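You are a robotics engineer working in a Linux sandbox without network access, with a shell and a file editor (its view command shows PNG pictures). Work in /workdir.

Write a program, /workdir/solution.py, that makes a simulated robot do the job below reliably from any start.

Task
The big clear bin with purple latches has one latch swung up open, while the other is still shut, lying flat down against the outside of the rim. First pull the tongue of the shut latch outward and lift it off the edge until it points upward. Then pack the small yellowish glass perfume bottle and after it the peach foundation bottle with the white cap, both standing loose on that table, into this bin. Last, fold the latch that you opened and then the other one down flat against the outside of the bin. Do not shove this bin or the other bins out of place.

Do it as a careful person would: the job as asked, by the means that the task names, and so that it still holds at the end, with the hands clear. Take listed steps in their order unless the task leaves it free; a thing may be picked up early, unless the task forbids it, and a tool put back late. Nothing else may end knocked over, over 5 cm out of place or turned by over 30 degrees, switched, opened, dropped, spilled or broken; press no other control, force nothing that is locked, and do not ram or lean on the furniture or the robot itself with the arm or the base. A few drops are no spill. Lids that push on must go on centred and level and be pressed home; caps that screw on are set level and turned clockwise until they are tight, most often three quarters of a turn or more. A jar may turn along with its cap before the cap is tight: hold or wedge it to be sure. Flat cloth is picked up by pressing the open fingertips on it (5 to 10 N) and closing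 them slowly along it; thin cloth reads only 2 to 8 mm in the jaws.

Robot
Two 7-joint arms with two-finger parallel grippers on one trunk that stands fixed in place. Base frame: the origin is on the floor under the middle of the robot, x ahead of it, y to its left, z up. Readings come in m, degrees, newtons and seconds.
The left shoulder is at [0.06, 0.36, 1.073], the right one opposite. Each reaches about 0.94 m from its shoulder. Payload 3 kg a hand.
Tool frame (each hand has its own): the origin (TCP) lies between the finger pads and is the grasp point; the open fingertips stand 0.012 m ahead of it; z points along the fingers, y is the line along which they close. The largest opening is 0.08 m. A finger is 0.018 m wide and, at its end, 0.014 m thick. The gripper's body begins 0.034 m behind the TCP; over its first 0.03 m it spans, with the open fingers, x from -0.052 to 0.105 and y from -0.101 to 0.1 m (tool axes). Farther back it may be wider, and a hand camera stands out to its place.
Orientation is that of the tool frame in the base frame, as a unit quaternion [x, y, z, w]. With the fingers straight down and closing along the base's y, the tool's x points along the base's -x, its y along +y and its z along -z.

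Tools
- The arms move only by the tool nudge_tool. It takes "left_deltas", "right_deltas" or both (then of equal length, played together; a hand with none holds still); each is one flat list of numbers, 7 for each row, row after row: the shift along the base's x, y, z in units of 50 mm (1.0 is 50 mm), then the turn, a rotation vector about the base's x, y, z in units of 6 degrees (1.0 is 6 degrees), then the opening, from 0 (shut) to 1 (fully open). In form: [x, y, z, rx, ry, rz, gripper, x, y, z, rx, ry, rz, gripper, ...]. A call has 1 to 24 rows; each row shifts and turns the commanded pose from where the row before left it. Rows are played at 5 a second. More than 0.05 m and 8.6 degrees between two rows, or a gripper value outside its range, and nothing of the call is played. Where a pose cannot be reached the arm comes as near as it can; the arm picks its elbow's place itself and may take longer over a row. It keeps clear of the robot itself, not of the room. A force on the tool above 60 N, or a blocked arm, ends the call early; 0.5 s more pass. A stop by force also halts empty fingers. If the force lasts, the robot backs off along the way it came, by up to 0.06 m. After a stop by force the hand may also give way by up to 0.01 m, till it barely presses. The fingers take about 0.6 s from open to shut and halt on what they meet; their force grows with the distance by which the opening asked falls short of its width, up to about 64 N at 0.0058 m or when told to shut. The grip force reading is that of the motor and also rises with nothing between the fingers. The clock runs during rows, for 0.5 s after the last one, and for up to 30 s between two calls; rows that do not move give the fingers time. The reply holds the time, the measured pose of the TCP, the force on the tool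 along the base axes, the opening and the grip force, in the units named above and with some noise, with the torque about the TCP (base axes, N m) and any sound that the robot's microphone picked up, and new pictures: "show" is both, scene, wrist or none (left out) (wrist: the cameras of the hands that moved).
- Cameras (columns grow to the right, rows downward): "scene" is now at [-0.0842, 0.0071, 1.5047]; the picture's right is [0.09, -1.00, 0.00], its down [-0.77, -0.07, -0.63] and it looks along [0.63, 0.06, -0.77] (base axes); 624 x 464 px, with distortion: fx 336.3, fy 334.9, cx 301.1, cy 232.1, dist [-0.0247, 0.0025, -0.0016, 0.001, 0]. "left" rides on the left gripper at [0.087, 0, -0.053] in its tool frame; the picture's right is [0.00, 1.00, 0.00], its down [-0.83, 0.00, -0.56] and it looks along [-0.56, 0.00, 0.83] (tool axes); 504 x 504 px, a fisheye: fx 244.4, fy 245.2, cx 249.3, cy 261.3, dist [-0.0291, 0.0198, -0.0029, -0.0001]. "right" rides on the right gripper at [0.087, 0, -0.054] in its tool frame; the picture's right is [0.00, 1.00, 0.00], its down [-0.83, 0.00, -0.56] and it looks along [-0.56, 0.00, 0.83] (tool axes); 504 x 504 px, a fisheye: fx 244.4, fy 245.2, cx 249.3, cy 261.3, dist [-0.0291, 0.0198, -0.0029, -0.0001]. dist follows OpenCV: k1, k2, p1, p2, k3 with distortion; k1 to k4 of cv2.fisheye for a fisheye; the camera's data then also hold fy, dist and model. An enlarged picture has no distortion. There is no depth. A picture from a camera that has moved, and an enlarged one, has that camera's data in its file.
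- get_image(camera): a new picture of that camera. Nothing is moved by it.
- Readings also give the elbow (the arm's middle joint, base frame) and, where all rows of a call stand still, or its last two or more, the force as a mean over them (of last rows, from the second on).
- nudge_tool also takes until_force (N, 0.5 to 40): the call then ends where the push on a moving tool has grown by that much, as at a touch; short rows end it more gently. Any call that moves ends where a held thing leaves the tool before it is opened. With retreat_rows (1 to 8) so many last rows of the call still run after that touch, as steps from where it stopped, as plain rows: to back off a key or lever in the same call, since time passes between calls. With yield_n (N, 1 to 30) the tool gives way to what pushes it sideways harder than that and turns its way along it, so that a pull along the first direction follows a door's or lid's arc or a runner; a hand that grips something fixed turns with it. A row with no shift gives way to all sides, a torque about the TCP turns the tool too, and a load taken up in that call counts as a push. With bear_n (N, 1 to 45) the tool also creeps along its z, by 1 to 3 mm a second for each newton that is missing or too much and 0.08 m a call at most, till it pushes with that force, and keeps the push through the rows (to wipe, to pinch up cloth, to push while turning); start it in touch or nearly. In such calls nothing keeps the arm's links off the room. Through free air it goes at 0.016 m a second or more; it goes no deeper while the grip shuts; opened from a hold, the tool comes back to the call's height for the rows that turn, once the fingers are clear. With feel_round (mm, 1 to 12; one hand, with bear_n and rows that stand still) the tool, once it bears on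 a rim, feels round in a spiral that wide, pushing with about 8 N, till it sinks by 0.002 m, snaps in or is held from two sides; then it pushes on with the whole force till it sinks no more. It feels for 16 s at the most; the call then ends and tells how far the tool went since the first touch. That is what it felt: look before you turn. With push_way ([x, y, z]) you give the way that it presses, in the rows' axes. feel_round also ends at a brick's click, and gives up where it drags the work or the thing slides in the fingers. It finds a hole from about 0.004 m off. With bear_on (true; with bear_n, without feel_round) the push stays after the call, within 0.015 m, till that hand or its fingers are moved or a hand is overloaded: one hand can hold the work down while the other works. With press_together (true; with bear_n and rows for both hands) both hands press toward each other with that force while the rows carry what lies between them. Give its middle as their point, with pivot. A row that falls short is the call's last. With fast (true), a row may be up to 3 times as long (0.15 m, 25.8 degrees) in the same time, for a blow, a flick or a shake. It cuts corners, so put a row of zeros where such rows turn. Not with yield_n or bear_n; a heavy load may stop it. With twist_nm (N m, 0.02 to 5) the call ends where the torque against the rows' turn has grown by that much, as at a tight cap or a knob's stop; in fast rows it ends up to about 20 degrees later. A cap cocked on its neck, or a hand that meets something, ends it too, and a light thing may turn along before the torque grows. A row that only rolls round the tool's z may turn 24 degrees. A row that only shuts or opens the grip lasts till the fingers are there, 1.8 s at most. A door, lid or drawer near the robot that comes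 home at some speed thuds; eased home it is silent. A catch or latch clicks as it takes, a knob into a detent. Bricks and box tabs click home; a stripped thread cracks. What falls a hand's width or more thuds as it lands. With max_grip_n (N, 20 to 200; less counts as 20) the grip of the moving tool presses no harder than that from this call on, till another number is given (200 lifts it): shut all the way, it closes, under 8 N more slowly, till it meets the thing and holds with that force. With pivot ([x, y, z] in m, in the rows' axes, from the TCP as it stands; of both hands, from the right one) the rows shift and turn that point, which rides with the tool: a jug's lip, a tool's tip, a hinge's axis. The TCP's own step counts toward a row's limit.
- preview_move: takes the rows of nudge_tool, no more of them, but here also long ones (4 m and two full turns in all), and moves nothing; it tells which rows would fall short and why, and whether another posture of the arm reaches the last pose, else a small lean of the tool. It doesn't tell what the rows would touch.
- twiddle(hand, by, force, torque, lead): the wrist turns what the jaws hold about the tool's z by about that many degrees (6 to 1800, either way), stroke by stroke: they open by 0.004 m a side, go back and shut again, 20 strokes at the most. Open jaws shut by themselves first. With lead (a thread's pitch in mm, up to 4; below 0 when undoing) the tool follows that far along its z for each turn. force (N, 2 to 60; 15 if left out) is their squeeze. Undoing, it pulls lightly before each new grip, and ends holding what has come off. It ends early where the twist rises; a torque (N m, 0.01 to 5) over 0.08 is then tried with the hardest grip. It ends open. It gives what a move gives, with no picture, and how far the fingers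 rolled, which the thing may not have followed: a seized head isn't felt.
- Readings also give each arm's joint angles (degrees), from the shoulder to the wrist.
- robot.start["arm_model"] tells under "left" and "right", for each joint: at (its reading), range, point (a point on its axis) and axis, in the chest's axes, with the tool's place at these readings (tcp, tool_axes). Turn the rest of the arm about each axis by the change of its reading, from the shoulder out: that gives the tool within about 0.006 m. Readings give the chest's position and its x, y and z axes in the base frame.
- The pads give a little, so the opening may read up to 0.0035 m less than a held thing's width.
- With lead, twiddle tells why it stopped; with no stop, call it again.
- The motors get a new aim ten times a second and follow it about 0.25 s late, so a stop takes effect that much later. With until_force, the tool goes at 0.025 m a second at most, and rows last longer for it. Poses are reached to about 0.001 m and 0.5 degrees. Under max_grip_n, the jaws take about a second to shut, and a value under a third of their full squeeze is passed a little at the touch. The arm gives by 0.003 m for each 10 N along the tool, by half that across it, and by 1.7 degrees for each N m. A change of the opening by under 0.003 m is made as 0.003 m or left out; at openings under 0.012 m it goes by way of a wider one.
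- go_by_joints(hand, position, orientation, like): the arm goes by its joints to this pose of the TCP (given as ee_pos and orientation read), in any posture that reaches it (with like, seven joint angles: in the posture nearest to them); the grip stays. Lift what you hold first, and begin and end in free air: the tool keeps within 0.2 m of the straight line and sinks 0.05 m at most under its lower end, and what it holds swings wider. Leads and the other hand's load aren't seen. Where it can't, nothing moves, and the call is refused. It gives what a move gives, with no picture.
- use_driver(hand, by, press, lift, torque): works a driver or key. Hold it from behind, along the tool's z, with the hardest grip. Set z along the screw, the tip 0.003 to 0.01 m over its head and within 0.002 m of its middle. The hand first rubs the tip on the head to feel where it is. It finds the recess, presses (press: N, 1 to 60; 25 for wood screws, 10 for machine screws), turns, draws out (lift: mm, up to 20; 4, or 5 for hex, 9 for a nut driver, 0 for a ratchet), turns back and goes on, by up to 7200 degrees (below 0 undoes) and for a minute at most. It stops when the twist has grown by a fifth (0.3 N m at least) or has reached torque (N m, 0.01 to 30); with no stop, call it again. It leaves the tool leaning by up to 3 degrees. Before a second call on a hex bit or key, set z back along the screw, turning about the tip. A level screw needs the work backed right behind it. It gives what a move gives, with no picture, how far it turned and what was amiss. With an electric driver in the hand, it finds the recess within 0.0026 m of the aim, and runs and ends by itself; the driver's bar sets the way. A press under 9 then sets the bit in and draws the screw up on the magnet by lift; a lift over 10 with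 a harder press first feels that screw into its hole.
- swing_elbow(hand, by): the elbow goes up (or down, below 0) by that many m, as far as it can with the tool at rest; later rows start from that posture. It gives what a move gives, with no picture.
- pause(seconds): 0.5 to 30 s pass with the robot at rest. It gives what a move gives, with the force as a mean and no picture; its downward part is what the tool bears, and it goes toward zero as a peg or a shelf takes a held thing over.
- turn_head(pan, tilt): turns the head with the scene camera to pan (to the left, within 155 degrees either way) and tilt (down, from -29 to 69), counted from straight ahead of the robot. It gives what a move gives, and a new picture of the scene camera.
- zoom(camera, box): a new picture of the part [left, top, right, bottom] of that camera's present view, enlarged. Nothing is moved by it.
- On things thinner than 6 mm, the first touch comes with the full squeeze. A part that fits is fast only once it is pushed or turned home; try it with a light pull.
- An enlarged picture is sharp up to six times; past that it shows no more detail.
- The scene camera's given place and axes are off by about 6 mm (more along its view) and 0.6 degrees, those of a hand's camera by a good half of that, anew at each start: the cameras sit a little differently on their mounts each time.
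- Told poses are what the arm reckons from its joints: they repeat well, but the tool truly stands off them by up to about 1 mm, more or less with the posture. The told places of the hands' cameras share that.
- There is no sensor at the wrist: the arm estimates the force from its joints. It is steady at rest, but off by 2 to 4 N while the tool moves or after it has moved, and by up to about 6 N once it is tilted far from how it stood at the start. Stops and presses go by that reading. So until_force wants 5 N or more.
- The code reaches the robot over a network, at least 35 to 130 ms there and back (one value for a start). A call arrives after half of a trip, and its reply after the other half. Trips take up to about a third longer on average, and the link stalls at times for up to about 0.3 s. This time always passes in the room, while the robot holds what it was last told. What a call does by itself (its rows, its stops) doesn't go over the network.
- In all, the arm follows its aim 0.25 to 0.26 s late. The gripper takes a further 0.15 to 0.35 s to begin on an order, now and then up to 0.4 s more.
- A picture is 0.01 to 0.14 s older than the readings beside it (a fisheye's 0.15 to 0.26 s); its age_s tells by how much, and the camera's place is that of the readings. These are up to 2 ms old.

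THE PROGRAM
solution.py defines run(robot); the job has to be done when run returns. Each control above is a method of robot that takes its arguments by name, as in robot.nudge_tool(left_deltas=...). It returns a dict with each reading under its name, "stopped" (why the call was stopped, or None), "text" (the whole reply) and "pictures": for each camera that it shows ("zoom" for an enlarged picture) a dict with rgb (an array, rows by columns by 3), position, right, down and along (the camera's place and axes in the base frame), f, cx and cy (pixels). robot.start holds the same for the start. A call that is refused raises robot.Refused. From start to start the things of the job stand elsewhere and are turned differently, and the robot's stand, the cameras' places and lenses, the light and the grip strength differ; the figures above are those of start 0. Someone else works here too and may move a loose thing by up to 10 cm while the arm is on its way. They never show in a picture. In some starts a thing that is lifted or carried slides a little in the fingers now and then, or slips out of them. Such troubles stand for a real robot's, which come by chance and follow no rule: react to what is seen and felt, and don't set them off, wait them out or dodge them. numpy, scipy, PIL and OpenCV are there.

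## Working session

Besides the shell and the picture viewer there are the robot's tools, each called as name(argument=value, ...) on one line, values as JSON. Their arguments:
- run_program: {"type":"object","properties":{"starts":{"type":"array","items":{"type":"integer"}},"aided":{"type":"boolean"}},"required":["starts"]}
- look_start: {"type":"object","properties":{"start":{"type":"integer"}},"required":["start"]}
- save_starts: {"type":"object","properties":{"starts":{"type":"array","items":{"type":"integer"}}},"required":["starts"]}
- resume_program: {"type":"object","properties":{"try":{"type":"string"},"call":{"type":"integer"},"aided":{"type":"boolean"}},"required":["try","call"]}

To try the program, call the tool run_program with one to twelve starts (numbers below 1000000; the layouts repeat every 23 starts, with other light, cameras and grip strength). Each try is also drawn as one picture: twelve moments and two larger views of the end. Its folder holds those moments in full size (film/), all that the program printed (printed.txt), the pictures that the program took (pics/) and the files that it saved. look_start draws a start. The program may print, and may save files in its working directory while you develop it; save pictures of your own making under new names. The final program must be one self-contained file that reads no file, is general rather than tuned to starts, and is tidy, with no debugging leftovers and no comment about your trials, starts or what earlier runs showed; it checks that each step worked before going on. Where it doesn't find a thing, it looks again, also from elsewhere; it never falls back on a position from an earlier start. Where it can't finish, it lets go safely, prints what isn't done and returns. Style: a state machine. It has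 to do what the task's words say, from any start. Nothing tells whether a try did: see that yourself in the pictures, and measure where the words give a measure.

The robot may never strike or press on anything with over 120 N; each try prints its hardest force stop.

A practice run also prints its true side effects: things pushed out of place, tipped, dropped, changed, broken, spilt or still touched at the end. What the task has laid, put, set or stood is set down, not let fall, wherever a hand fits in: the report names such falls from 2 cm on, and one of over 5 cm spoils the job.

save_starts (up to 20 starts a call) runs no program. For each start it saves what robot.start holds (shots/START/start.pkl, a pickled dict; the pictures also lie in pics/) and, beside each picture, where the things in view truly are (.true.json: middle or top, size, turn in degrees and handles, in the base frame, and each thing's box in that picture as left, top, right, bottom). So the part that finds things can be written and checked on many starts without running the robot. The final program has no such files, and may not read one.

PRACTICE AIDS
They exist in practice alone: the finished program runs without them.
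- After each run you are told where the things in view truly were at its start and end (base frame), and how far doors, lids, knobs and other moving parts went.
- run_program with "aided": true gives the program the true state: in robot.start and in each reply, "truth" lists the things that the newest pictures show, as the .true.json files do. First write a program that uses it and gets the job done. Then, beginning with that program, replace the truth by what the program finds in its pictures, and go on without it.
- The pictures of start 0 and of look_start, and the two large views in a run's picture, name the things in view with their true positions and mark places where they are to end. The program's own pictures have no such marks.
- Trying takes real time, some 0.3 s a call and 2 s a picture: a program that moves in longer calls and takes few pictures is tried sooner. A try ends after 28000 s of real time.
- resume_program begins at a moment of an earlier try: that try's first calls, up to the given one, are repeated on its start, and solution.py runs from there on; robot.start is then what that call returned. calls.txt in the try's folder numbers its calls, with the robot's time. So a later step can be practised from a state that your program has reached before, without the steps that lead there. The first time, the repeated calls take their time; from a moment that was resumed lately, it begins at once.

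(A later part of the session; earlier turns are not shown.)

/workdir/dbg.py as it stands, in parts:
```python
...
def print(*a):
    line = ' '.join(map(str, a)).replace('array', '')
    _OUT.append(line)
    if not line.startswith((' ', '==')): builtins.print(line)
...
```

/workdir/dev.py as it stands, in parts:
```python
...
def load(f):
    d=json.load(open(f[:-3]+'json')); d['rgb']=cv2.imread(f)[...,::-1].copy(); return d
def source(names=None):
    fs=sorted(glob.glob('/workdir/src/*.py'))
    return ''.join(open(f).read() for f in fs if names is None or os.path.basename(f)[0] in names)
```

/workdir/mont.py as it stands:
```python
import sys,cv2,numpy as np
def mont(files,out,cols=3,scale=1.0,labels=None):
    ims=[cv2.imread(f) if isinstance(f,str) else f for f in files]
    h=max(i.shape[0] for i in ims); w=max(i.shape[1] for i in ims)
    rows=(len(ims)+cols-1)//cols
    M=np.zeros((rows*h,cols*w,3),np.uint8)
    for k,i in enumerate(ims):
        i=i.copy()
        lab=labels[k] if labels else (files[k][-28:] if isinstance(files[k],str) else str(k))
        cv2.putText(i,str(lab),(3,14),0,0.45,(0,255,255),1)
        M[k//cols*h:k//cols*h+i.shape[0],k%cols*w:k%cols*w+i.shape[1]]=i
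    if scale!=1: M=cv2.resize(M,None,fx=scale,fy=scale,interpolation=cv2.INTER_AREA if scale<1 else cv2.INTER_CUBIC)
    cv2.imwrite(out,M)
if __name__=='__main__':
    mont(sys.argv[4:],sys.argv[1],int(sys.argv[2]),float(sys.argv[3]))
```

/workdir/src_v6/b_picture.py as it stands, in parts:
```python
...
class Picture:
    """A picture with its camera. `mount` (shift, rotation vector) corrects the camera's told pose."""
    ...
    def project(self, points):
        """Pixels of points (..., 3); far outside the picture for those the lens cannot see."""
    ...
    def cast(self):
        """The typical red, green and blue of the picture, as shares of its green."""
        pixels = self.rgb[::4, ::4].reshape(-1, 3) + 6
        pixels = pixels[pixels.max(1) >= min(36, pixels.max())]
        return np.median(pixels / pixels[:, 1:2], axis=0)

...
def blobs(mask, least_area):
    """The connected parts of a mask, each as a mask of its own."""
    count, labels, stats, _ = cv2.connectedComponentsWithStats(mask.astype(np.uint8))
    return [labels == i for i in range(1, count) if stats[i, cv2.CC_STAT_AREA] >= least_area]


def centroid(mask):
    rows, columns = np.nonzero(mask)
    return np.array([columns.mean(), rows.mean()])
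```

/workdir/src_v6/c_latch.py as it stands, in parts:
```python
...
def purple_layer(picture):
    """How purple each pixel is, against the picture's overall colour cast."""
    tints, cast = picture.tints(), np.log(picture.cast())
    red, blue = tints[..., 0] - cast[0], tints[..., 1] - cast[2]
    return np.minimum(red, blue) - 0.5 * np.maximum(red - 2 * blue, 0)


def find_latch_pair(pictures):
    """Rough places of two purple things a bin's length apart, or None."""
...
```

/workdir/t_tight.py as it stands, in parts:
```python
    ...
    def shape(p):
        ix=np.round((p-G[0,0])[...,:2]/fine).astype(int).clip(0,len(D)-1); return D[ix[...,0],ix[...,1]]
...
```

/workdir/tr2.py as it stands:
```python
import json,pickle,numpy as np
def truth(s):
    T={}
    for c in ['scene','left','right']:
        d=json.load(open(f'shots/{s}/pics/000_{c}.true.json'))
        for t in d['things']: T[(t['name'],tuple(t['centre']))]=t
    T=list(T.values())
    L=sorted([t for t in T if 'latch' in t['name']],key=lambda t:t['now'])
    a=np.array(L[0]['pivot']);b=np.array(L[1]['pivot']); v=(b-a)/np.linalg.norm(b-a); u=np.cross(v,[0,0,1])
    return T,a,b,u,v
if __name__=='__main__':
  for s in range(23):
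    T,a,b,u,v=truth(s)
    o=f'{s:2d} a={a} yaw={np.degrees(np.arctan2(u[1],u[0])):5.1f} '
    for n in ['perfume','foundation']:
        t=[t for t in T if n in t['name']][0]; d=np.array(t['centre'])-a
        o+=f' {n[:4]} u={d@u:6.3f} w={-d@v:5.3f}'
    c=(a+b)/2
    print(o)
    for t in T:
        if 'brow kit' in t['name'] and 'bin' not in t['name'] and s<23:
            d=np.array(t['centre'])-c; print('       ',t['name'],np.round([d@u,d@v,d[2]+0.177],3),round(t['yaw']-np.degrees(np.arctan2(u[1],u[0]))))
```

run_program(starts=[115000,230001,345003,460004,575006,690007,805008,920009,138011,253014,368020,483018])

```text
start 115000: the program ran to its end; ended at 402 s after 293 calls; force stops 0; side effects: none; picture: runs/043_start115000/film.png
truly, at the start (base frame, m): purple bin latch middle [0.701, -0.128, 0.904], turned to 0.0 degrees (shut 0.0, open 180.0); slim perfume bottle middle [0.707, -0.337, 0.781], turned 60.0 degrees; brow kit bin middle [0.706, 0.06, 0.826], turned -1.0 degrees; peach foundation bottle middle [0.605, -0.243, 0.795], turned 77.0 degrees; purple bin latch middle [0.711, 0.248, 0.921], turned to 180.0 degrees (shut 0.0, open 180.0); cream brow kit middle [0.668, 0.126, 0.782], turned 106.0 degrees; mascara bag middle [0.654, 0.144, 0.758], turned 89.0 degrees; cream brow kit middle [0.738, 0.114, 0.782], turned 110.0 degrees; mascara bag middle [0.651, -0.022, 0.794], turned 85.0 degrees
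truly, at the end (base frame, m): purple bin latch middle [0.701, -0.126, 0.904], turned to 0.0 degrees (shut 0.0, open 180.0); slim perfume bottle middle [0.735, 0.115, 0.833], turned 78.0 degrees; brow kit bin middle [0.706, 0.062, 0.826], turned -1.0 degrees; peach foundation bottle middle [0.666, 0.125, 0.847], turned 88.0 degrees; purple bin latch middle [0.711, 0.25, 0.904], turned to 0.0 degrees (shut 0.0, open 180.0); wand concealer bag middle [0.292, 0.727, 0.832], turned 7.0 degrees; wand concealer bag middle [0.535, 0.742, 0.886], turned -7.0 degrees; wand concealer bag middle [0.483, 0.646, 0.831], turned 157.0 degrees; lip balm bag middle [0.276, 0.632, 0.785], turned -56.0 degrees; lip balm bag middle [0.341, 0.61, 0.783], turned 175.0 degrees; wand concealer bag middle [0.351, 0.684, 0.788], turned -94.0 degrees; wand concealer bag middle [0.39, 0.689, 0.791], turned -56.0 degrees; bagged bin middle [0.274, 0.692, 0.793], turned -6.0 degrees
truly, parts that move: purple bin latch turns from 0 (shut) to 180 (open) degrees: 0 at the start, 0 to 0 on the way, 0 at the end; purple bin latch turns from 0 (shut) to 180 (open) degrees: 180 at the start, 180 to 180 on the way, 180 at the end; purple bin latch turns from 0 (shut) to 180 (open) degrees: 0.2 at the start, 0.2 to 180 on the way, 11.3 at the end; purple bin latch turns from 0 (shut) to 180 (open) degrees: 180 at the start, 10.8 to 180 on the way, 10.8 at the end; purple bin latch turns from 0 (shut) to 180 (open) degrees: 11 at the start, 11 to 11 on the way, 11 at the end; purple bin latch turns from 0 (shut) to 180 (open) degrees: 180 at the start, 12.3 to 180 on the way, 12.3 at the end; purple bin latch turns from 0 (shut) to 180 (open) degrees: -0 at the start, -0 to -0 on the way, 0 at the end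; purple bin latch turns from 0 (shut) to 180 (open) degrees: 0 at the start, 0 to 0 on the way, 0 at the end
Done.

start 230001: the program ran to its end; ended at 384 s after 291 calls; force stops 0; side effects: none; picture: runs/043_start230001/film.png
truly, at the start (base frame, m): purple bin latch middle [0.72, 0.071, 0.918], turned to 0.0 degrees (shut 0.0, open 180.0); slim perfume bottle middle [0.638, 0.015, 0.794], turned -141.0 degrees; brow kit bin middle [0.707, 0.259, 0.839], turned 4.0 degrees; peach foundation bottle middle [0.599, -0.31, 0.808], turned 139.0 degrees; purple bin latch middle [0.693, 0.446, 0.934], turned to 180.0 degrees (shut 0.0, open 180.0); cream brow kit middle [0.662, 0.32, 0.795], turned 112.0 degrees; mascara bag middle [0.647, 0.338, 0.771], turned 95.0 degrees
truly, at the end (base frame, m): purple bin latch middle [0.72, 0.071, 0.918], turned to 0.0 degrees (shut 0.0, open 180.0); slim perfume bottle middle [0.732, 0.315, 0.846], turned 160.0 degrees; brow kit bin middle [0.706, 0.259, 0.839], turned 4.0 degrees; peach foundation bottle middle [0.659, 0.322, 0.86], turned -33.0 degrees; purple bin latch middle [0.693, 0.447, 0.918], turned to 0.0 degrees (shut 0.0, open 180.0); wand concealer bag middle [0.37, 0.737, 0.844], turned 165.0 degrees; wand concealer bag middle [0.104, 0.783, 0.883], turned 106.0 degrees; wand concealer bag middle [0.17, 0.792, 0.845], turned 14.0 degrees; lip balm bag middle [0.233, 0.683, 0.796], turned -178.0 degrees; wand concealer bag middle [0.381, 0.862, 0.866], turned 177.0 degrees; wand concealer bag middle [0.271, 0.768, 0.804], turned -47.0 degrees; wand concealer bag middle [0.233, 0.757, 0.801], turned -87.0 degrees
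truly, parts that move: purple bin latch turns from 0 (shut) to 180 (open) degrees: 0 at the start, 0 to 0 on the way, 0 at the end; purple bin latch turns from 0 (shut) to 180 (open) degrees: 180 at the start, 10.7 to 180 on the way, 10.7 at the end; purple bin latch turns from 0 (shut) to 180 (open) degrees: 0 at the start, 0 to 120.2 on the way, 120.2 at the end; purple bin latch turns from 0 (shut) to 180 (open) degrees: 180 at the start, -0 to 180 on the way, 0 at the end; purple bin latch turns from 0 (shut) to 180 (open) degrees: 180 at the start, 11.8 to 180 on the way, 11.8 at the end; purple bin latch turns from 0 (shut) to 180 (open) degrees: 180 at the start, 11.4 to 180 on the way, 11.4 at the end; purple bin latch turns from 0 (shut) to 180 (open) degrees: 10.9 at the start, -0 to 10.9 on the way, -0 at the end; purple bin latch turns from 0 (shut) to 180 (open) degrees: 180 at the start, 180 to 180 on the way, 180 at the end
Done.

start 345003: the program ran to its end; ended at 434 s after 317 calls; force stops 0; side effects: none; picture: runs/043_start345003/film.png
truly, at the start (base frame, m): purple bin latch middle [0.719, 0.104, 0.901], turned to 0.0 degrees (shut 0.0, open 180.0); slim perfume bottle middle [0.656, -0.177, 0.778], turned -2.0 degrees; brow kit bin middle [0.719, 0.292, 0.823], turned 0.0 degrees; peach foundation bottle middle [0.648, -0.329, 0.792], turned -46.0 degrees; purple bin latch middle [0.72, 0.48, 0.918], turned to 180.0 degrees (shut 0.0, open 180.0); cream brow kit middle [0.679, 0.356, 0.779], turned 107.0 degrees; mascara bag middle [0.666, 0.208, 0.791], turned 87.0 degrees; mascara bag middle [0.665, 0.375, 0.755], turned 91.0 degrees; navy brow kit middle [0.751, 0.197, 0.815], turned 108.0 degrees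; cream brow kit middle [0.75, 0.346, 0.779], turned 111.0 degrees; mascara bag middle [0.665, 0.21, 0.755], turned 89.0 degrees; mascara bag middle [0.773, 0.206, 0.791], turned 90.0 degrees
truly, at the end (base frame, m): purple bin latch middle [0.718, 0.107, 0.901], turned to 0.0 degrees (shut 0.0, open 180.0); slim perfume bottle middle [0.741, 0.348, 0.83], turned 66.0 degrees; brow kit bin middle [0.719, 0.295, 0.823], turned 0.0 degrees; peach foundation bottle middle [0.677, 0.357, 0.844], turned 6.0 degrees; purple bin latch middle [0.719, 0.483, 0.901], turned to 0.0 degrees (shut 0.0, open 180.0)
truly, parts that move: purple bin latch turns from 0 (shut) to 180 (open) degrees: 0 at the start, 0 to 0 on the way, 0 at the end; purple bin latch turns from 0 (shut) to 180 (open) degrees: 180 at the start, 180 to 180 on the way, 180 at the end; purple bin latch turns from 0 (shut) to 180 (open) degrees: 0.3 at the start, 0.3 to 0.3 on the way, 0.3 at the end; purple bin latch turns from 0 (shut) to 180 (open) degrees: 180 at the start, 180 to 180 on the way, 180 at the end; purple bin latch turns from 0 (shut) to 180 (open) degrees: 31.5 at the start, 0 to 31.5 on the way, 0 at the end; purple bin latch turns from 0 (shut) to 180 (open) degrees: 180 at the start, 12.8 to 180 on the way, 12.8 at the end; purple bin latch turns from 0 (shut) to 180 (open) degrees: 30.3 at the start, 30.3 to 122 on the way, 122 at the end; purple bin latch turns from 0 (shut) to 180 (open) degrees: 180 at the start, -0 to 180 on the way, -0 at the end
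Done.

start 460004: the program ran to its end; ended at 435 s after 317 calls; force stops 0; side effects: none; picture: runs/043_start460004/film.png
truly, at the start (base frame, m): purple bin latch middle [0.706, 0.111, 0.9], turned to 0.0 degrees (shut 0.0, open 180.0); slim perfume bottle middle [0.725, -0.099, 0.777], turned -75.0 degrees; brow kit bin middle [0.685, 0.298, 0.822], turned 6.0 degrees; peach foundation bottle middle [0.775, -0.224, 0.791], turned 75.0 degrees; purple bin latch middle [0.665, 0.485, 0.917], turned to 180.0 degrees (shut 0.0, open 180.0)
truly, at the end (base frame, m): purple bin latch middle [0.707, 0.103, 0.9], turned to 0.0 degrees (shut 0.0, open 180.0); slim perfume bottle middle [0.709, 0.351, 0.829], turned 2.0 degrees; brow kit bin middle [0.686, 0.29, 0.822], turned 6.0 degrees; peach foundation bottle middle [0.638, 0.351, 0.843], turned 168.0 degrees; purple bin latch middle [0.665, 0.477, 0.9], turned to 0.0 degrees (shut 0.0, open 180.0); wand concealer bag middle [0.451, 0.764, 0.889], turned -18.0 degrees; wand concealer bag middle [0.293, 0.727, 0.827], turned 169.0 degrees; wand concealer bag middle [0.416, 0.74, 0.833], turned 6.0 degrees; wand concealer bag middle [0.442, 0.857, 0.872], turned -143.0 degrees
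truly, parts that move: purple bin latch turns from 0 (shut) to 180 (open) degrees: 0 at the start, 0 to 0 on the way, 0 at the end; purple bin latch turns from 0 (shut) to 180 (open) degrees: 180 at the start, 180 to 180 on the way, 180 at the end; purple bin latch turns from 0 (shut) to 180 (open) degrees: 0.2 at the start, 0.2 to 0.2 on the way, 0.2 at the end; purple bin latch turns from 0 (shut) to 180 (open) degrees: 29.8 at the start, -0 to 180 on the way, -0 at the end; purple bin latch turns from 0 (shut) to 180 (open) degrees: 180 at the start, 180 to 180 on the way, 180 at the end; purple bin latch turns from 0 (shut) to 180 (open) degrees: 180 at the start, 180 to 180 on the way, 180 at the end; purple bin latch turns from 0 (shut) to 180 (open) degrees: 11.1 at the start, 4.6 to 11.1 on the way, 4.6 at the end; purple bin latch turns from 0 (shut) to 180 (open) degrees: 180 at the start, 180 to 180 on the way, 180 at the end
Done.

start 575006: the program ran to its end; ended at 392 s after 291 calls; force stops 0; side effects: none; picture: runs/043_start575006/film.png
truly, at the start (base frame, m): purple bin latch middle [0.702, 0.042, 0.902], turned to 0.0 degrees (shut 0.0, open 180.0); slim perfume bottle middle [0.564, -0.287, 0.778], turned -63.0 degrees; brow kit bin middle [0.711, 0.23, 0.823], turned -3.0 degrees; peach foundation bottle middle [0.545, -0.097, 0.792], turned -14.0 degrees; purple bin latch middle [0.72, 0.418, 0.919], turned to 180.0 degrees (shut 0.0, open 180.0)
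truly, at the end (base frame, m): purple bin latch middle [0.703, 0.044, 0.902], turned to 0.0 degrees (shut 0.0, open 180.0); slim perfume bottle middle [0.741, 0.284, 0.83], turned 13.0 degrees; brow kit bin middle [0.711, 0.232, 0.823], turned -3.0 degrees; peach foundation bottle middle [0.672, 0.297, 0.844], turned 25.0 degrees; purple bin latch middle [0.72, 0.42, 0.902], turned to 0.0 degrees (shut 0.0, open 180.0); wand concealer bag middle [0.195, 0.786, 0.829], turned 10.0 degrees
truly, parts that move: purple bin latch turns from 0 (shut) to 180 (open) degrees: 0 at the start, 0 to 0 on the way, 0 at the end; purple bin latch turns from 0 (shut) to 180 (open) degrees: 180 at the start, 180 to 180 on the way, 180 at the end; purple bin latch turns from 0 (shut) to 180 (open) degrees: 0 at the start, 0 to 0 on the way, 0 at the end; purple bin latch turns from 0 (shut) to 180 (open) degrees: 0.6 at the start, 0.6 to 0.6 on the way, 0.6 at the end; purple bin latch turns from 0 (shut) to 180 (open) degrees: 180 at the start, 180 to 180 on the way, 180 at the end; purple bin latch turns from 0 (shut) to 180 (open) degrees: 26.6 at the start, 21.9 to 121.7 on the way, 121.7 at the end; purple bin latch turns from 0 (shut) to 180 (open) degrees: 180 at the start, -0 to 180 on the way, 0 at the end; purple bin latch turns from 0 (shut) to 180 (open) degrees: 180 at the start, 180 to 180 on the way, 180 at the end
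Done.

start 690007: the program ran to its end; ended at 400 s after 292 calls; force stops 0; side effects: none; picture: runs/043_start690007/film.png
truly, at the start (base frame, m): purple bin latch middle [0.689, 0.168, 0.905], turned to 0.0 degrees (shut 0.0, open 180.0); slim perfume bottle middle [0.75, -0.004, 0.781], turned -151.0 degrees; brow kit bin middle [0.671, 0.355, 0.826], turned 5.0 degrees; peach foundation bottle middle [0.652, -0.246, 0.795], turned 114.0 degrees; purple bin latch middle [0.654, 0.543, 0.922], turned to 180.0 degrees (shut 0.0, open 180.0)
truly, at the end (base frame, m): purple bin latch middle [0.687, 0.167, 0.905], turned to 0.0 degrees (shut 0.0, open 180.0); slim perfume bottle middle [0.692, 0.409, 0.833], turned -118.0 degrees; brow kit bin middle [0.67, 0.354, 0.826], turned 5.0 degrees; peach foundation bottle middle [0.622, 0.415, 0.847], turned -45.0 degrees; purple bin latch middle [0.653, 0.542, 0.905], turned to 0.0 degrees (shut 0.0, open 180.0); wand concealer bag middle [0.445, 0.825, 0.893], turned -19.0 degrees; wand concealer bag middle [0.286, 0.792, 0.831], turned 169.0 degrees; wand concealer bag middle [0.319, 0.896, 0.887], turned 4.0 degrees; wand concealer bag middle [0.41, 0.802, 0.838], turned 5.0 degrees
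truly, parts that move: purple bin latch turns from 0 (shut) to 180 (open) degrees: 0 at the start, 0 to 0.1 on the way, 0.1 at the end; purple bin latch turns from 0 (shut) to 180 (open) degrees: 180 at the start, 180 to 180 on the way, 180 at the end; purple bin latch turns from 0 (shut) to 180 (open) degrees: 19.1 at the start, -0 to 180 on the way, 0 at the end; purple bin latch turns from 0 (shut) to 180 (open) degrees: 180 at the start, 9.2 to 180 on the way, 9.2 at the end; purple bin latch turns from 0 (shut) to 180 (open) degrees: 0 at the start, 0 to 0 on the way, 0 at the end; purple bin latch turns from 0 (shut) to 180 (open) degrees: -0 at the start, -0 to -0 on the way, 0 at the end
Done.

start 805008: the program ran to its end; ended at 485 s after 349 calls; force stops 0; side effects: none; picture: runs/043_start805008/film.png
truly, at the start (base frame, m): purple bin latch middle [0.708, 0.112, 0.906], turned to 0.0 degrees (shut 0.0, open 180.0); slim perfume bottle middle [0.602, -0.368, 0.783], turned 113.0 degrees; brow kit bin middle [0.652, 0.292, 0.828], turned 17.0 degrees; peach foundation bottle middle [0.74, -0.066, 0.797], turned 122.0 degrees; purple bin latch middle [0.597, 0.471, 0.923], turned to 180.0 degrees (shut 0.0, open 180.0)
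truly, at the end (base frame, m): purple bin latch middle [0.709, 0.109, 0.906], turned to 0.0 degrees (shut 0.0, open 180.0); slim perfume bottle middle [0.665, 0.349, 0.835], turned 162.0 degrees; brow kit bin middle [0.653, 0.289, 0.828], turned 17.0 degrees; peach foundation bottle middle [0.597, 0.337, 0.849], turned -58.0 degrees; purple bin latch middle [0.598, 0.469, 0.906], turned to 0.0 degrees (shut 0.0, open 180.0); wand concealer bag middle [0.487, 0.764, 0.895], turned -20.0 degrees; wand concealer bag middle [0.327, 0.734, 0.832], turned 167.0 degrees; wand concealer bag middle [0.064, 0.774, 0.907], turned 17.0 degrees; wand concealer bag middle [0.451, 0.742, 0.839], turned 3.0 degrees; wand concealer bag middle [0.333, 0.859, 0.854], turned 179.0 degrees
truly, parts that move: purple bin latch turns from 0 (shut) to 180 (open) degrees: 0 at the start, 0 to 0 on the way, 0 at the end; purple bin latch turns from 0 (shut) to 180 (open) degrees: 180 at the start, 180 to 180 on the way, 180 at the end; purple bin latch turns from 0 (shut) to 180 (open) degrees: 0.3 at the start, 0.3 to 180 on the way, 10.7 at the end; purple bin latch turns from 0 (shut) to 180 (open) degrees: 180 at the start, 11.1 to 180 on the way, 11.1 at the end; purple bin latch turns from 0 (shut) to 180 (open) degrees: 180 at the start, 180 to 180 on the way, 180 at the end; purple bin latch turns from 0 (shut) to 180 (open) degrees: -0 at the start, -0 to -0 on the way, 0 at the end; purple bin latch turns from 0 (shut) to 180 (open) degrees: 0 at the start, 0 to 0 on the way, 0 at the end; purple bin latch turns from 0 (shut) to 180 (open) degrees: 10.1 at the start, -0 to 10.1 on the way, 0 at the end
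PICK: the perfume bottle seems to have moved
Done.

start 920009: the program ran to its end; ended at 444 s after 317 calls; force stops 0; side effects: none; picture: runs/043_start920009/film.png
truly, at the start (base frame, m): purple bin latch middle [0.681, 0.113, 0.918], turned to 0.0 degrees (shut 0.0, open 180.0); slim perfume bottle middle [0.733, -0.344, 0.795], turned 109.0 degrees; brow kit bin middle [0.694, 0.3, 0.84], turned -4.0 degrees; peach foundation bottle middle [0.669, -0.122, 0.809], turned -54.0 degrees; purple bin latch middle [0.708, 0.488, 0.935], turned to 180.0 degrees (shut 0.0, open 180.0)
truly, at the end (base frame, m): purple bin latch middle [0.681, 0.112, 0.918], turned to 0.0 degrees (shut 0.0, open 180.0); slim perfume bottle middle [0.726, 0.35, 0.847], turned -176.0 degrees; brow kit bin middle [0.694, 0.3, 0.84], turned -4.0 degrees; peach foundation bottle middle [0.658, 0.365, 0.861], turned -15.0 degrees; purple bin latch middle [0.707, 0.487, 0.918], turned to 0.0 degrees (shut 0.0, open 180.0)
truly, parts that move: purple bin latch turns from 0 (shut) to 180 (open) degrees: 0 at the start, 0 to 180 on the way, 14.4 at the end; purple bin latch turns from 0 (shut) to 180 (open) degrees: 180 at the start, 180 to 180 on the way, 180 at the end; purple bin latch turns from 0 (shut) to 180 (open) degrees: 11.1 at the start, -0 to 11.1 on the way, 0 at the end; purple bin latch turns from 0 (shut) to 180 (open) degrees: 180 at the start, 11.7 to 180 on the way, 11.7 at the end; purple bin latch turns from 0 (shut) to 180 (open) degrees: 0 at the start, 0 to 0 on the way, 0 at the end; purple bin latch turns from 0 (shut) to 180 (open) degrees: 11.2 at the start, -0 to 11.2 on the way, 0 at the end
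Done.

start 138011: the program ran to its end; ended at 433 s after 318 calls; force stops 0; side effects: none; picture: runs/043_start138011/film.png
truly, at the start (base frame, m): purple bin latch middle [0.712, 0.031, 0.91], turned to 0.0 degrees (shut 0.0, open 180.0); slim perfume bottle middle [0.631, -0.377, 0.786], turned -175.0 degrees; brow kit bin middle [0.724, 0.218, 0.831], turned -4.0 degrees; peach foundation bottle middle [0.764, -0.116, 0.8], turned -82.0 degrees; purple bin latch middle [0.737, 0.406, 0.927], turned to 180.0 degrees (shut 0.0, open 180.0)
truly, at the end (base frame, m): purple bin latch middle [0.713, 0.029, 0.91], turned to 0.0 degrees (shut 0.0, open 180.0); slim perfume bottle middle [0.758, 0.267, 0.838], turned -132.0 degrees; brow kit bin middle [0.725, 0.217, 0.831], turned -4.0 degrees; peach foundation bottle middle [0.686, 0.281, 0.852], turned 64.0 degrees; purple bin latch middle [0.737, 0.405, 0.91], turned to 0.0 degrees (shut 0.0, open 180.0); wand concealer bag middle [0.414, 0.71, 0.836], turned 160.0 degrees; wand concealer bag middle [0.463, 0.808, 0.892], turned -5.0 degrees; wand concealer bag middle [0.22, 0.785, 0.838], turned 8.0 degrees; wand concealer bag middle [0.437, 0.833, 0.858], turned 171.0 degrees; wand concealer bag middle [0.319, 0.751, 0.796], turned -55.0 degrees; wand concealer bag middle [0.28, 0.744, 0.793], turned -92.0 degrees; lip balm bag middle [0.207, 0.69, 0.79], turned -55.0 degrees
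truly, parts that move: purple bin latch turns from 0 (shut) to 180 (open) degrees: 0 at the start, 0 to 0.2 on the way, 0.2 at the end; purple bin latch turns from 0 (shut) to 180 (open) degrees: 180 at the start, 11.1 to 180 on the way, 11.1 at the end; purple bin latch turns from 0 (shut) to 180 (open) degrees: 22.9 at the start, -0 to 180 on the way, 0 at the end; purple bin latch turns from 0 (shut) to 180 (open) degrees: 0 at the start, 0 to 0 on the way, 0 at the end; purple bin latch turns from 0 (shut) to 180 (open) degrees: 10.4 at the start, 0 to 10.4 on the way, 0 at the end; purple bin latch turns from 0 (shut) to 180 (open) degrees: -0 at the start, -0 to -0 on the way, -0 at the end
Done.

start 253014: the program ran to its end; ended at 122 s after 104 calls; force stops 3, the hardest at 73 N; side effects: none; picture: runs/043_start253014/film.png
truly, at the start (base frame, m): purple bin latch middle [0.706, 0.068, 0.906], turned to 0.0 degrees (shut 0.0, open 180.0); slim perfume bottle middle [0.672, -0.474, 0.782], turned 1.0 degrees; brow kit bin middle [0.704, 0.256, 0.827], turned 1.0 degrees; peach foundation bottle middle [0.71, -0.231, 0.796], turned 167.0 degrees; purple bin latch middle [0.702, 0.444, 0.923], turned to 180.0 degrees (shut 0.0, open 180.0); white brow kit middle [0.91, -0.106, 0.803], turned 100.0 degrees; cream brow kit middle [0.663, 0.32, 0.783], turned 108.0 degrees; white brow kit middle [0.952, -0.101, 0.824], turned 70.0 degrees; navy brow kit middle [0.737, 0.162, 0.819], turned 109.0 degrees; cream brow kit middle [0.904, -0.1, 0.785], turned -93.0 degrees; mascara bag middle [0.649, 0.338, 0.759], turned 91.0 degrees; mascara bag middle [0.652, 0.172, 0.795], turned 88.0 degrees; blush lip balm middle [0.916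, 0.092, 0.83], turned 165.0 degrees; blush lip balm middle [0.889, 0.121, 0.83], turned -5.0 degrees
truly, at the end (base frame, m): purple bin latch middle [0.718, 0.057, 0.906], turned to 0.0 degrees (shut 0.0, open 180.0); slim perfume bottle middle [0.672, -0.474, 0.782], turned 1.0 degrees; brow kit bin middle [0.716, 0.245, 0.827], turned 0.0 degrees; peach foundation bottle middle [0.71, -0.231, 0.796], turned 167.0 degrees; purple bin latch middle [0.714, 0.433, 0.922], turned to 176.6 degrees (shut 0.0, open 180.0); wand concealer bag middle [0.517, 0.743, 0.894], turned -24.0 degrees; wand concealer bag middle [0.48, 0.722, 0.839], turned 0.0 degrees
truly, parts that move: purple bin latch turns from 0 (shut) to 180 (open) degrees: 0 at the start, 0 to 0 on the way, 0 at the end; purple bin latch turns from 0 (shut) to 180 (open) degrees: 180 at the start, 179.4 to 180 on the way, 180 at the end; purple bin latch turns from 0 (shut) to 180 (open) degrees: 179.3 at the start, 179.2 to 179.3 on the way, 179.2 at the end; purple bin latch turns from 0 (shut) to 180 (open) degrees: 0 at the start, 0 to 0 on the way, 0 at the end; purple bin latch turns from 0 (shut) to 180 (open) degrees: 179.6 at the start, 176.6 to 179.6 on the way, 176.6 at the end
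Searching for the bin, since the left hand did not get through: stopped in row 16 (left hand): the force on the tool passed its limit at 60 N (the readings are from after the stop); the commanded pose is now the measured one.
FIND_BIN: the latch is not seen clearly
Searching for the bin, since the left hand did not get through: stopped in row 17 (left hand): the force on the tool passed its limit at 73 N (the readings are from after the stop); the commanded pose is now the measured one.
FIND_BIN: the latch is not seen clearly
Searching for the bin, since the left hand did not get through: stopped in row 4 (left hand): the force on the tool passed its limit at 64 N (the readings are from after the stop); the commanded pose is now the measured one.
FIND_BIN: the latch is not seen clearly
Not done: open the shut latch; pack the perfume bottle; pack the foundation bottle; fold the latch that was shut; fold the other latch.

start 368020: the program ran to its end; ended at 490 s after 347 calls; force stops 0; side effects: none; picture: runs/043_start368020/film.png
truly, at the start (base frame, m): purple bin latch middle [0.685, -0.041, 0.913], turned to 0.0 degrees (shut 0.0, open 180.0); slim perfume bottle middle [0.779, -0.357, 0.79], turned -145.0 degrees; brow kit bin middle [0.7, 0.147, 0.835], turned -4.0 degrees; peach foundation bottle middle [0.708, -0.252, 0.804], turned 55.0 degrees; purple bin latch middle [0.715, 0.334, 0.93], turned to 180.0 degrees (shut 0.0, open 180.0); cream brow kit middle [0.665, 0.214, 0.791], turned 103.0 degrees; mascara bag middle [0.652, 0.234, 0.767], turned 86.0 degrees; mascara bag middle [0.641, 0.067, 0.803], turned 82.0 degrees; cream brow kit middle [0.735, 0.198, 0.791], turned 107.0 degrees
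truly, at the end (base frame, m): purple bin latch middle [0.686, -0.041, 0.913], turned to 0.0 degrees (shut 0.0, open 180.0); slim perfume bottle middle [0.734, 0.198, 0.842], turned -99.0 degrees; brow kit bin middle [0.7, 0.146, 0.835], turned -4.0 degrees; peach foundation bottle middle [0.662, 0.215, 0.856], turned 16.0 degrees; purple bin latch middle [0.714, 0.334, 0.913], turned to 0.0 degrees (shut 0.0, open 180.0); wand concealer bag middle [0.47, 0.791, 0.895], turned -2.0 degrees; wand concealer bag middle [0.427, 0.691, 0.84], turned 163.0 degrees; lip balm bag middle [0.289, 0.643, 0.792], turned 180.0 degrees; wand concealer bag middle [0.443, 0.815, 0.861], turned 174.0 degrees; wand concealer bag middle [0.291, 0.717, 0.797], turned -89.0 degrees; wand concealer bag middle [0.33, 0.726, 0.8], turned -51.0 degrees; lip balm bag middle [0.221, 0.658, 0.794], turned -51.0 degrees; wand concealer bag middle [0.588, 0.708, 0.902], turned -25.0 degrees
truly, parts that move: purple bin latch turns from 0 (shut) to 180 (open) degrees: 0 at the start, 0 to 0 on the way, -0 at the end; purple bin latch turns from 0 (shut) to 180 (open) degrees: 180 at the start, 11.2 to 180 on the way, 11.2 at the end; purple bin latch turns from 0 (shut) to 180 (open) degrees: 0.1 at the start, -0 to 180 on the way, 0 at the end; purple bin latch turns from 0 (shut) to 180 (open) degrees: 10.7 at the start, -0 to 10.7 on the way, 0 at the end
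Done.

start 483018: the program ran to its end; ended at 492 s after 349 calls; force stops 0; side effects: none; picture: runs/043_start483018/film.png
truly, at the start (base frame, m): purple bin latch middle [0.722, 0.104, 0.914], turned to 0.0 degrees (shut 0.0, open 180.0); slim perfume bottle middle [0.836, -0.3, 0.791], turned -16.0 degrees; brow kit bin middle [0.718, 0.292, 0.836], turned 1.0 degrees; peach foundation bottle middle [0.671, -0.248, 0.805], turned 68.0 degrees; purple bin latch middle [0.713, 0.48, 0.931], turned to 180.0 degrees (shut 0.0, open 180.0); cream brow kit middle [0.676, 0.356, 0.792], turned 109.0 degrees; mascara bag middle [0.667, 0.207, 0.804], turned 88.0 degrees
truly, at the end (base frame, m): purple bin latch middle [0.722, 0.105, 0.914], turned to 0.0 degrees (shut 0.0, open 180.0); slim perfume bottle middle [0.744, 0.346, 0.843], turned 71.0 degrees; brow kit bin middle [0.717, 0.293, 0.836], turned 1.0 degrees; peach foundation bottle middle [0.671, 0.353, 0.857], turned -121.0 degrees; purple bin latch middle [0.713, 0.48, 0.914], turned to 0.0 degrees (shut 0.0, open 180.0); wand concealer bag middle [0.102, 0.804, 0.915], turned 15.0 degrees; wand concealer bag middle [0.363, 0.754, 0.84], turned 165.0 degrees; wand concealer bag middle [0.402, 0.855, 0.896], turned 0.0 degrees; wand concealer bag middle [0.097, 0.801, 0.879], turned 106.0 degrees; lip balm bag middle [0.226, 0.701, 0.793], turned -178.0 degrees; wand concealer bag middle [0.163, 0.81, 0.842], turned 14.0 degrees; wand concealer bag middle [0.374, 0.878, 0.862], turned 176.0 degrees
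truly, parts that move: purple bin latch turns from 0 (shut) to 180 (open) degrees: 0 at the start, 0 to 0 on the way, 0 at the end; purple bin latch turns from 0 (shut) to 180 (open) degrees: 180 at the start, -0 to 180 on the way, 0 at the end; purple bin latch turns from 0 (shut) to 180 (open) degrees: 0 at the start, 0 to 180 on the way, 0 at the end; purple bin latch turns from 0 (shut) to 180 (open) degrees: 14.8 at the start, 13.1 to 14.8 on the way, 13.1 at the end; purple bin latch turns from 0 (shut) to 180 (open) degrees: 120 at the start, 120 to 120 on the way, 120 at the end; purple bin latch turns from 0 (shut) to 180 (open) degrees: 180 at the start, 5.5 to 180 on the way, 5.5 at the end
PICK: the right hand did not get through: stopped in row 10 (right hand): the force on the tool changed by as much as was asked; the commanded pose now lies on the row's line, as far along as the tool got
Done.
```

save_starts(starts=[253014])

```text
shots/253014: start.pkl, pics/000_scene.true.json, pics/000_right.true.json, pics/000_left.true.json
```

View /workdir/runs/043_start253014/film.png

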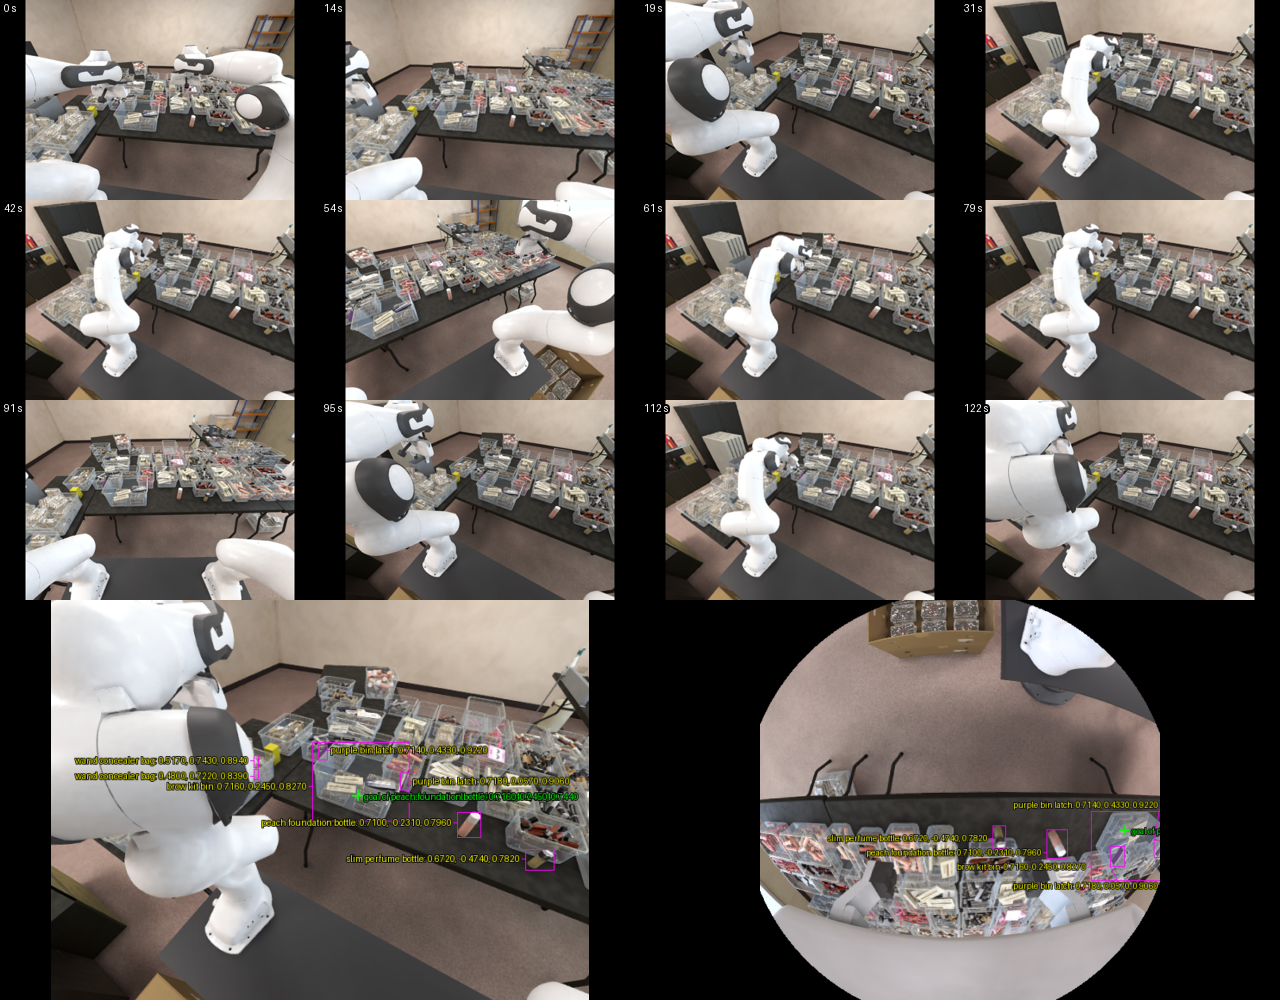

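```bash
cd /workdir && cat t_pair.py dev.py; ls shots | wc -l; ls runs/043_start253014/pics | grep png | tr '\n' ' '
```

```text
import pickle,time
exec(''.join(open(f'src/{n}.py').read() for n in ['a_base','b_picture','c_latch']))
from tr2 import truth as tr
for s in range(26):
    T,a,b,u,v=tr(s); st=pickle.load(open(f'shots/{s}/start.pkl','rb'))
    t=time.time(); P=find_latch_pair([Picture(d) for d in st['pictures'].values()])
    if P is None: print(s,None); continue
    P=sorted(P,key=lambda p:p[1])
    print(s,np.round((P[0]-a)*1000),np.round((P[1]-b)*1000),round(time.time()-t,2))
import json,glob,pickle,time,os,sys
import numpy as np, cv2
np.set_printoptions(precision=2,suppress=True,linewidth=200)
def load(f):
    d=json.load(open(f[:-3]+'json')); d['rgb']=cv2.imread(f)[...,::-1].copy(); return d
def source(names=None):
    fs=sorted(glob.glob('/workdir/src/*.py'))
    return ''.join(open(f).read() for f in fs if names is None or os.path.basename(f)[0] in names)
27
000_left.png 000_right.png 000_scene.png 008_left.png 009_right.png 010_scene.png 011_scene.png 012_scene.png 017_left.png 021_left.png 026_left.png 030_left.png 035_left.png 039_left.png 046_left.png 047_right.png 048_scene.png 049_scene.png 050_scene.png 055_left.png 059_left.png 064_left.png 068_left.png 073_left.png 077_left.png 082_left.png 087_left.png 088_right.png 089_scene.png 090_scene.png 091_scene.png 096_left.png 100_left.png 105_left.png 109_left.png 114_left.png 118_left.png 
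```

```bash
cd /workdir && export OMP_NUM_THREADS=1 && cat > t_f.py <<'E'
from dev import *
from mont import mont
exec(source())
np.set_printoptions(precision=3)
R='runs/043_start253014/pics/'
ims=[];names=[]
for grp in (['000_scene','000_left','000_right'],['008_left','009_right','010_scene','011_scene','012_scene']):
    P=[Picture(load(R+n+'.png')) for n in grp]
    print(find_latch_pair(P))
    for p,n in zip(P,grp):
        im=np.ascontiguousarray(p.rgb[...,::-1].astype(np.uint8)); pu=purple_layer(p)
        parts=sorted([(np.sum(pu[b]-0.1),b) for b in blobs(pu>0.13,10)],key=lambda t:-t[0])[:8]
        for s,b in parts:
            c=centroid(b).astype(int); cv2.circle(im,tuple(map(int,c)),14,(0,255,0),1); cv2.putText(im,'%.0f'%s,(int(c[0])+12,int(c[1])-10),0,0.5,(0,255,255),1)
        for q in ([0.706,0.068,0.906],[0.702,0.444,0.923]):
            cv2.circle(im,tuple(map(int,p.project(np.array(q)))),20,(0,0,255),1)
        print(n,p.cast())
        ims.append(cv2.copyMakeBorder(im,0,504-im.shape[0],0,624-im.shape[1],0)); names.append(n)
mont(ims,'v/a.png',3,1.0,names)
E
python3 t_f.py
```

```text
(array([0.779, 0.474, 0.846]), array([0.731, 0.1  , 0.846]))
000_scene [1.045 1.    0.95 ]
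000_left [1.102 1.    0.951]
000_right [1.073 1.    0.981]
(array([0.756, 0.136, 0.858]), array([0.795, 0.508, 0.858]))
008_left [1.104 1.    0.951]
009_right [1.094 1.    0.964]
010_scene [1.039 1.    0.953]
011_scene [1.037 1.    0.96 ]
012_scene [1.031 1.    0.958]
```

View /workdir/v/a.png

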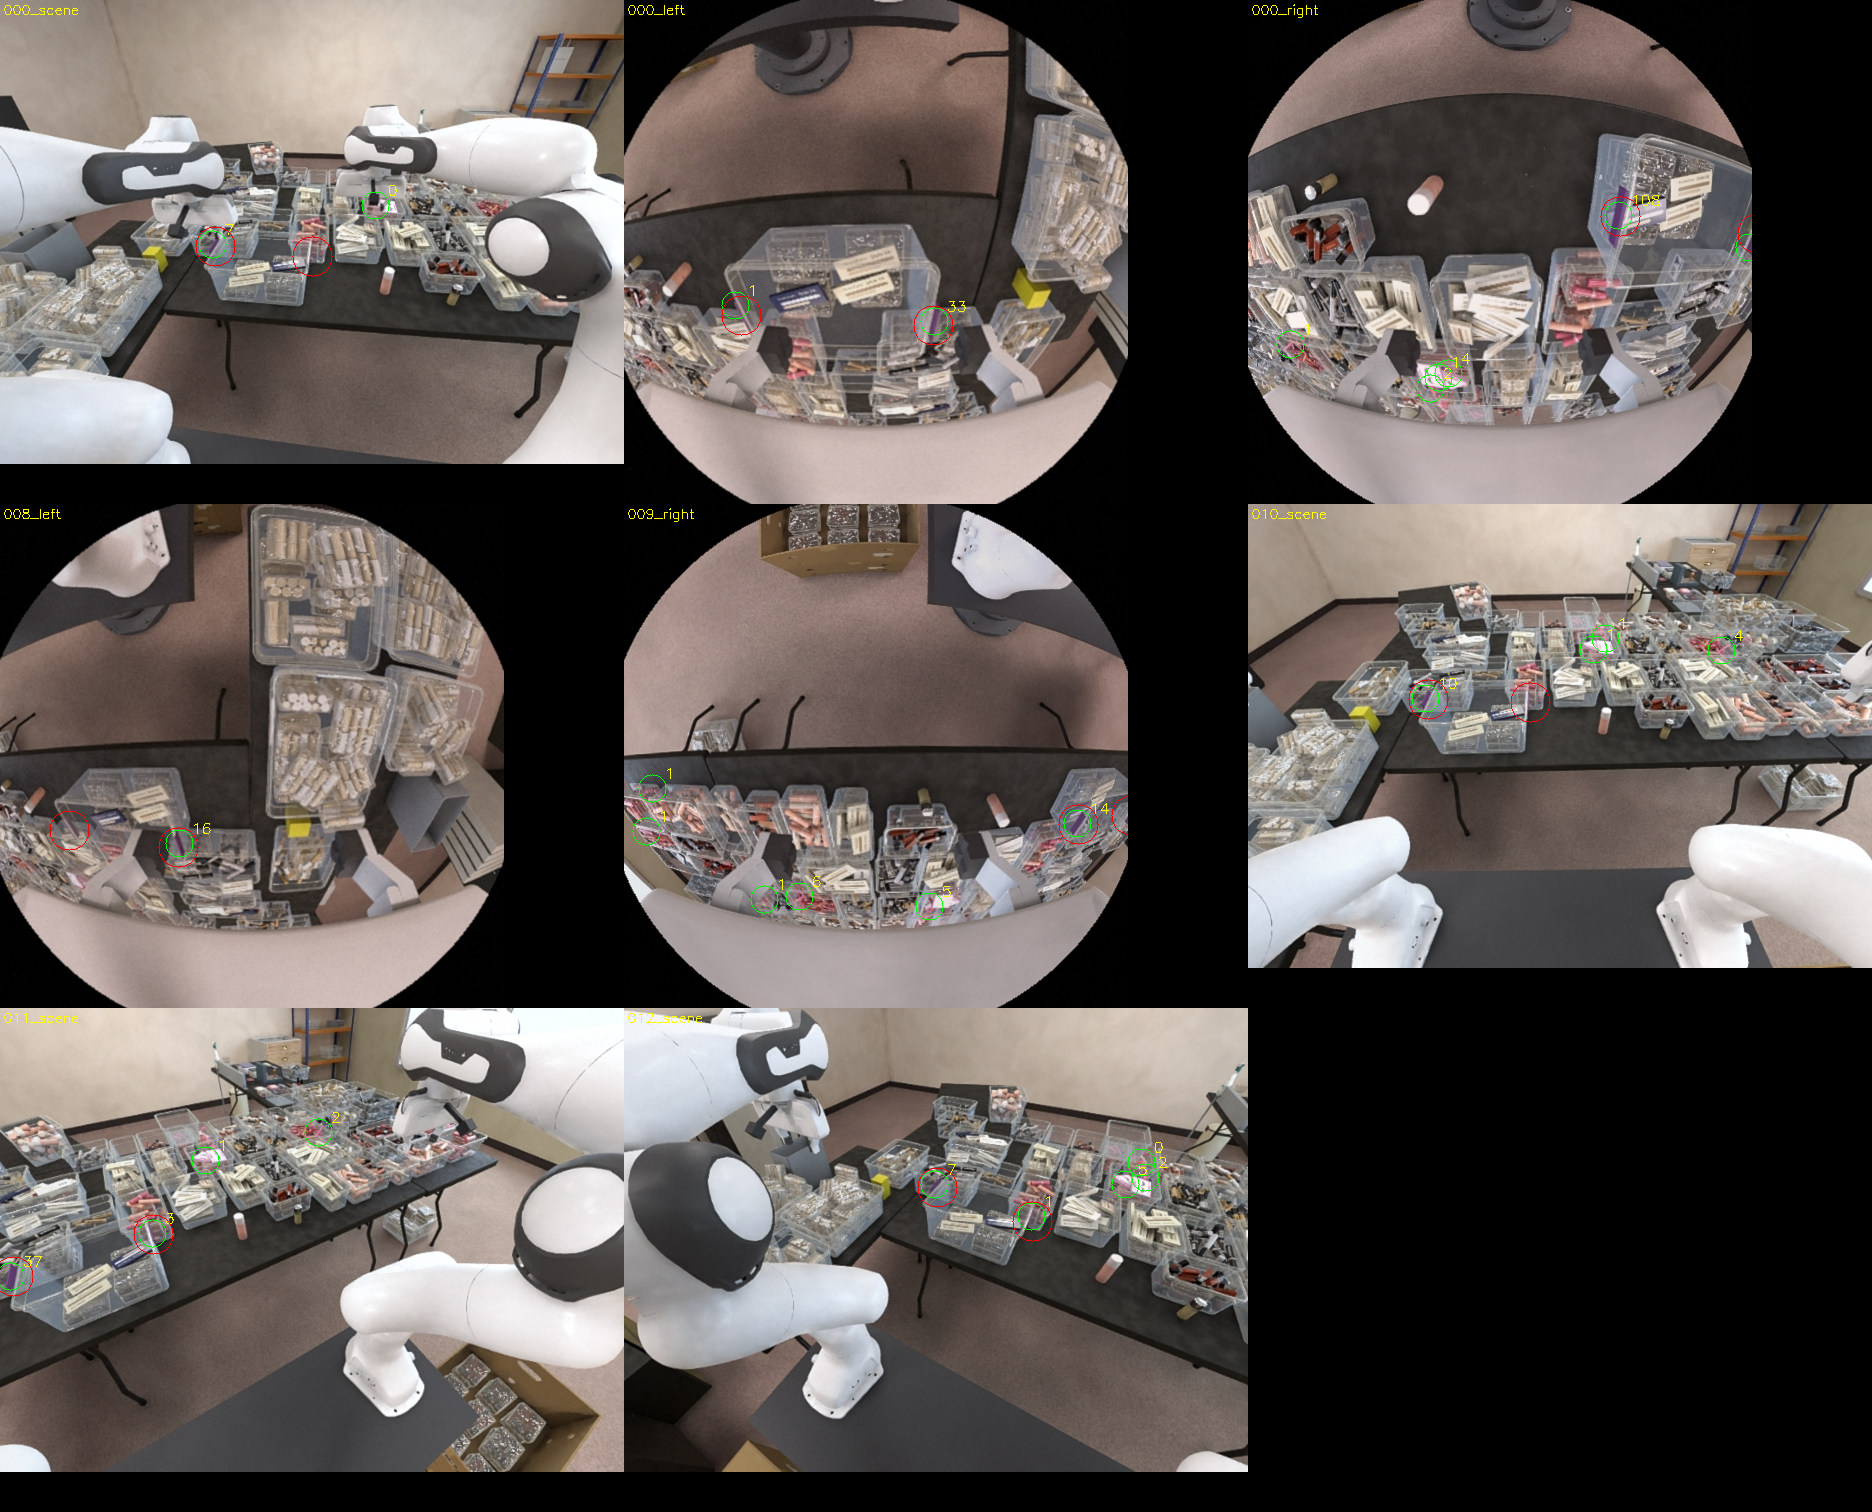

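save_starts(starts=[500000,500001,500002,500003,500004,500005,500006,500007,500008,500009,500010,500011,500012,500013,500014,500015,500016,500017,500018,500019])

```text
shots/500000: start.pkl, pics/000_scene.true.json, pics/000_right.true.json, pics/000_left.true.json
shots/500001: start.pkl, pics/000_scene.true.json, pics/000_right.true.json, pics/000_left.true.json
shots/500002: start.pkl, pics/000_scene.true.json, pics/000_right.true.json, pics/000_left.true.json
shots/500003: start.pkl, pics/000_scene.true.json, pics/000_right.true.json, pics/000_left.true.json
shots/500004: start.pkl, pics/000_scene.true.json, pics/000_right.true.json, pics/000_left.true.json
shots/500005: start.pkl, pics/000_scene.true.json, pics/000_right.true.json, pics/000_left.true.json
shots/500006: start.pkl, pics/000_scene.true.json, pics/000_right.true.json, pics/000_left.true.json
shots/500007: start.pkl, pics/000_scene.true.json, pics/000_right.true.json, pics/000_left.true.json
shots/500008: start.pkl, pics/000_scene.true.json, pics/000_right.true.json, pics/000_left.true.json
shots/500009: start.pkl, pics/000_scene.true.json, pics/000_right.true.json, pics/000_left.true.json
shots/500010: start.pkl, pics/000_scene.true.json, pics/000_right.true.json, pics/000_left.true.json
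shots/500011: start.pkl, pics/000_scene.true.json, pics/000_right.true.json, pics/000_left.true.json
shots/500012: start.pkl, pics/000_scene.true.json, pics/000_right.true.json, pics/000_left.true.json
shots/500013: start.pkl, pics/000_scene.true.json, pics/000_right.true.json, pics/000_left.true.json
shots/500014: start.pkl, pics/000_scene.true.json, pics/000_right.true.json, pics/000_left.true.json
shots/500015: start.pkl, pics/000_scene.true.json, pics/000_right.true.json, pics/000_left.true.json
shots/500016: start.pkl, pics/000_scene.true.json, pics/000_right.true.json, pics/000_left.true.json
shots/500017: start.pkl, pics/000_scene.true.json, pics/000_right.true.json, pics/000_left.true.json
shots/500018: start.pkl, pics/000_scene.true.json, pics/000_right.true.json, pics/000_left.true.json
shots/500019: start.pkl, pics/000_scene.true.json, pics/000_right.true.json, pics/000_left.true.json
```

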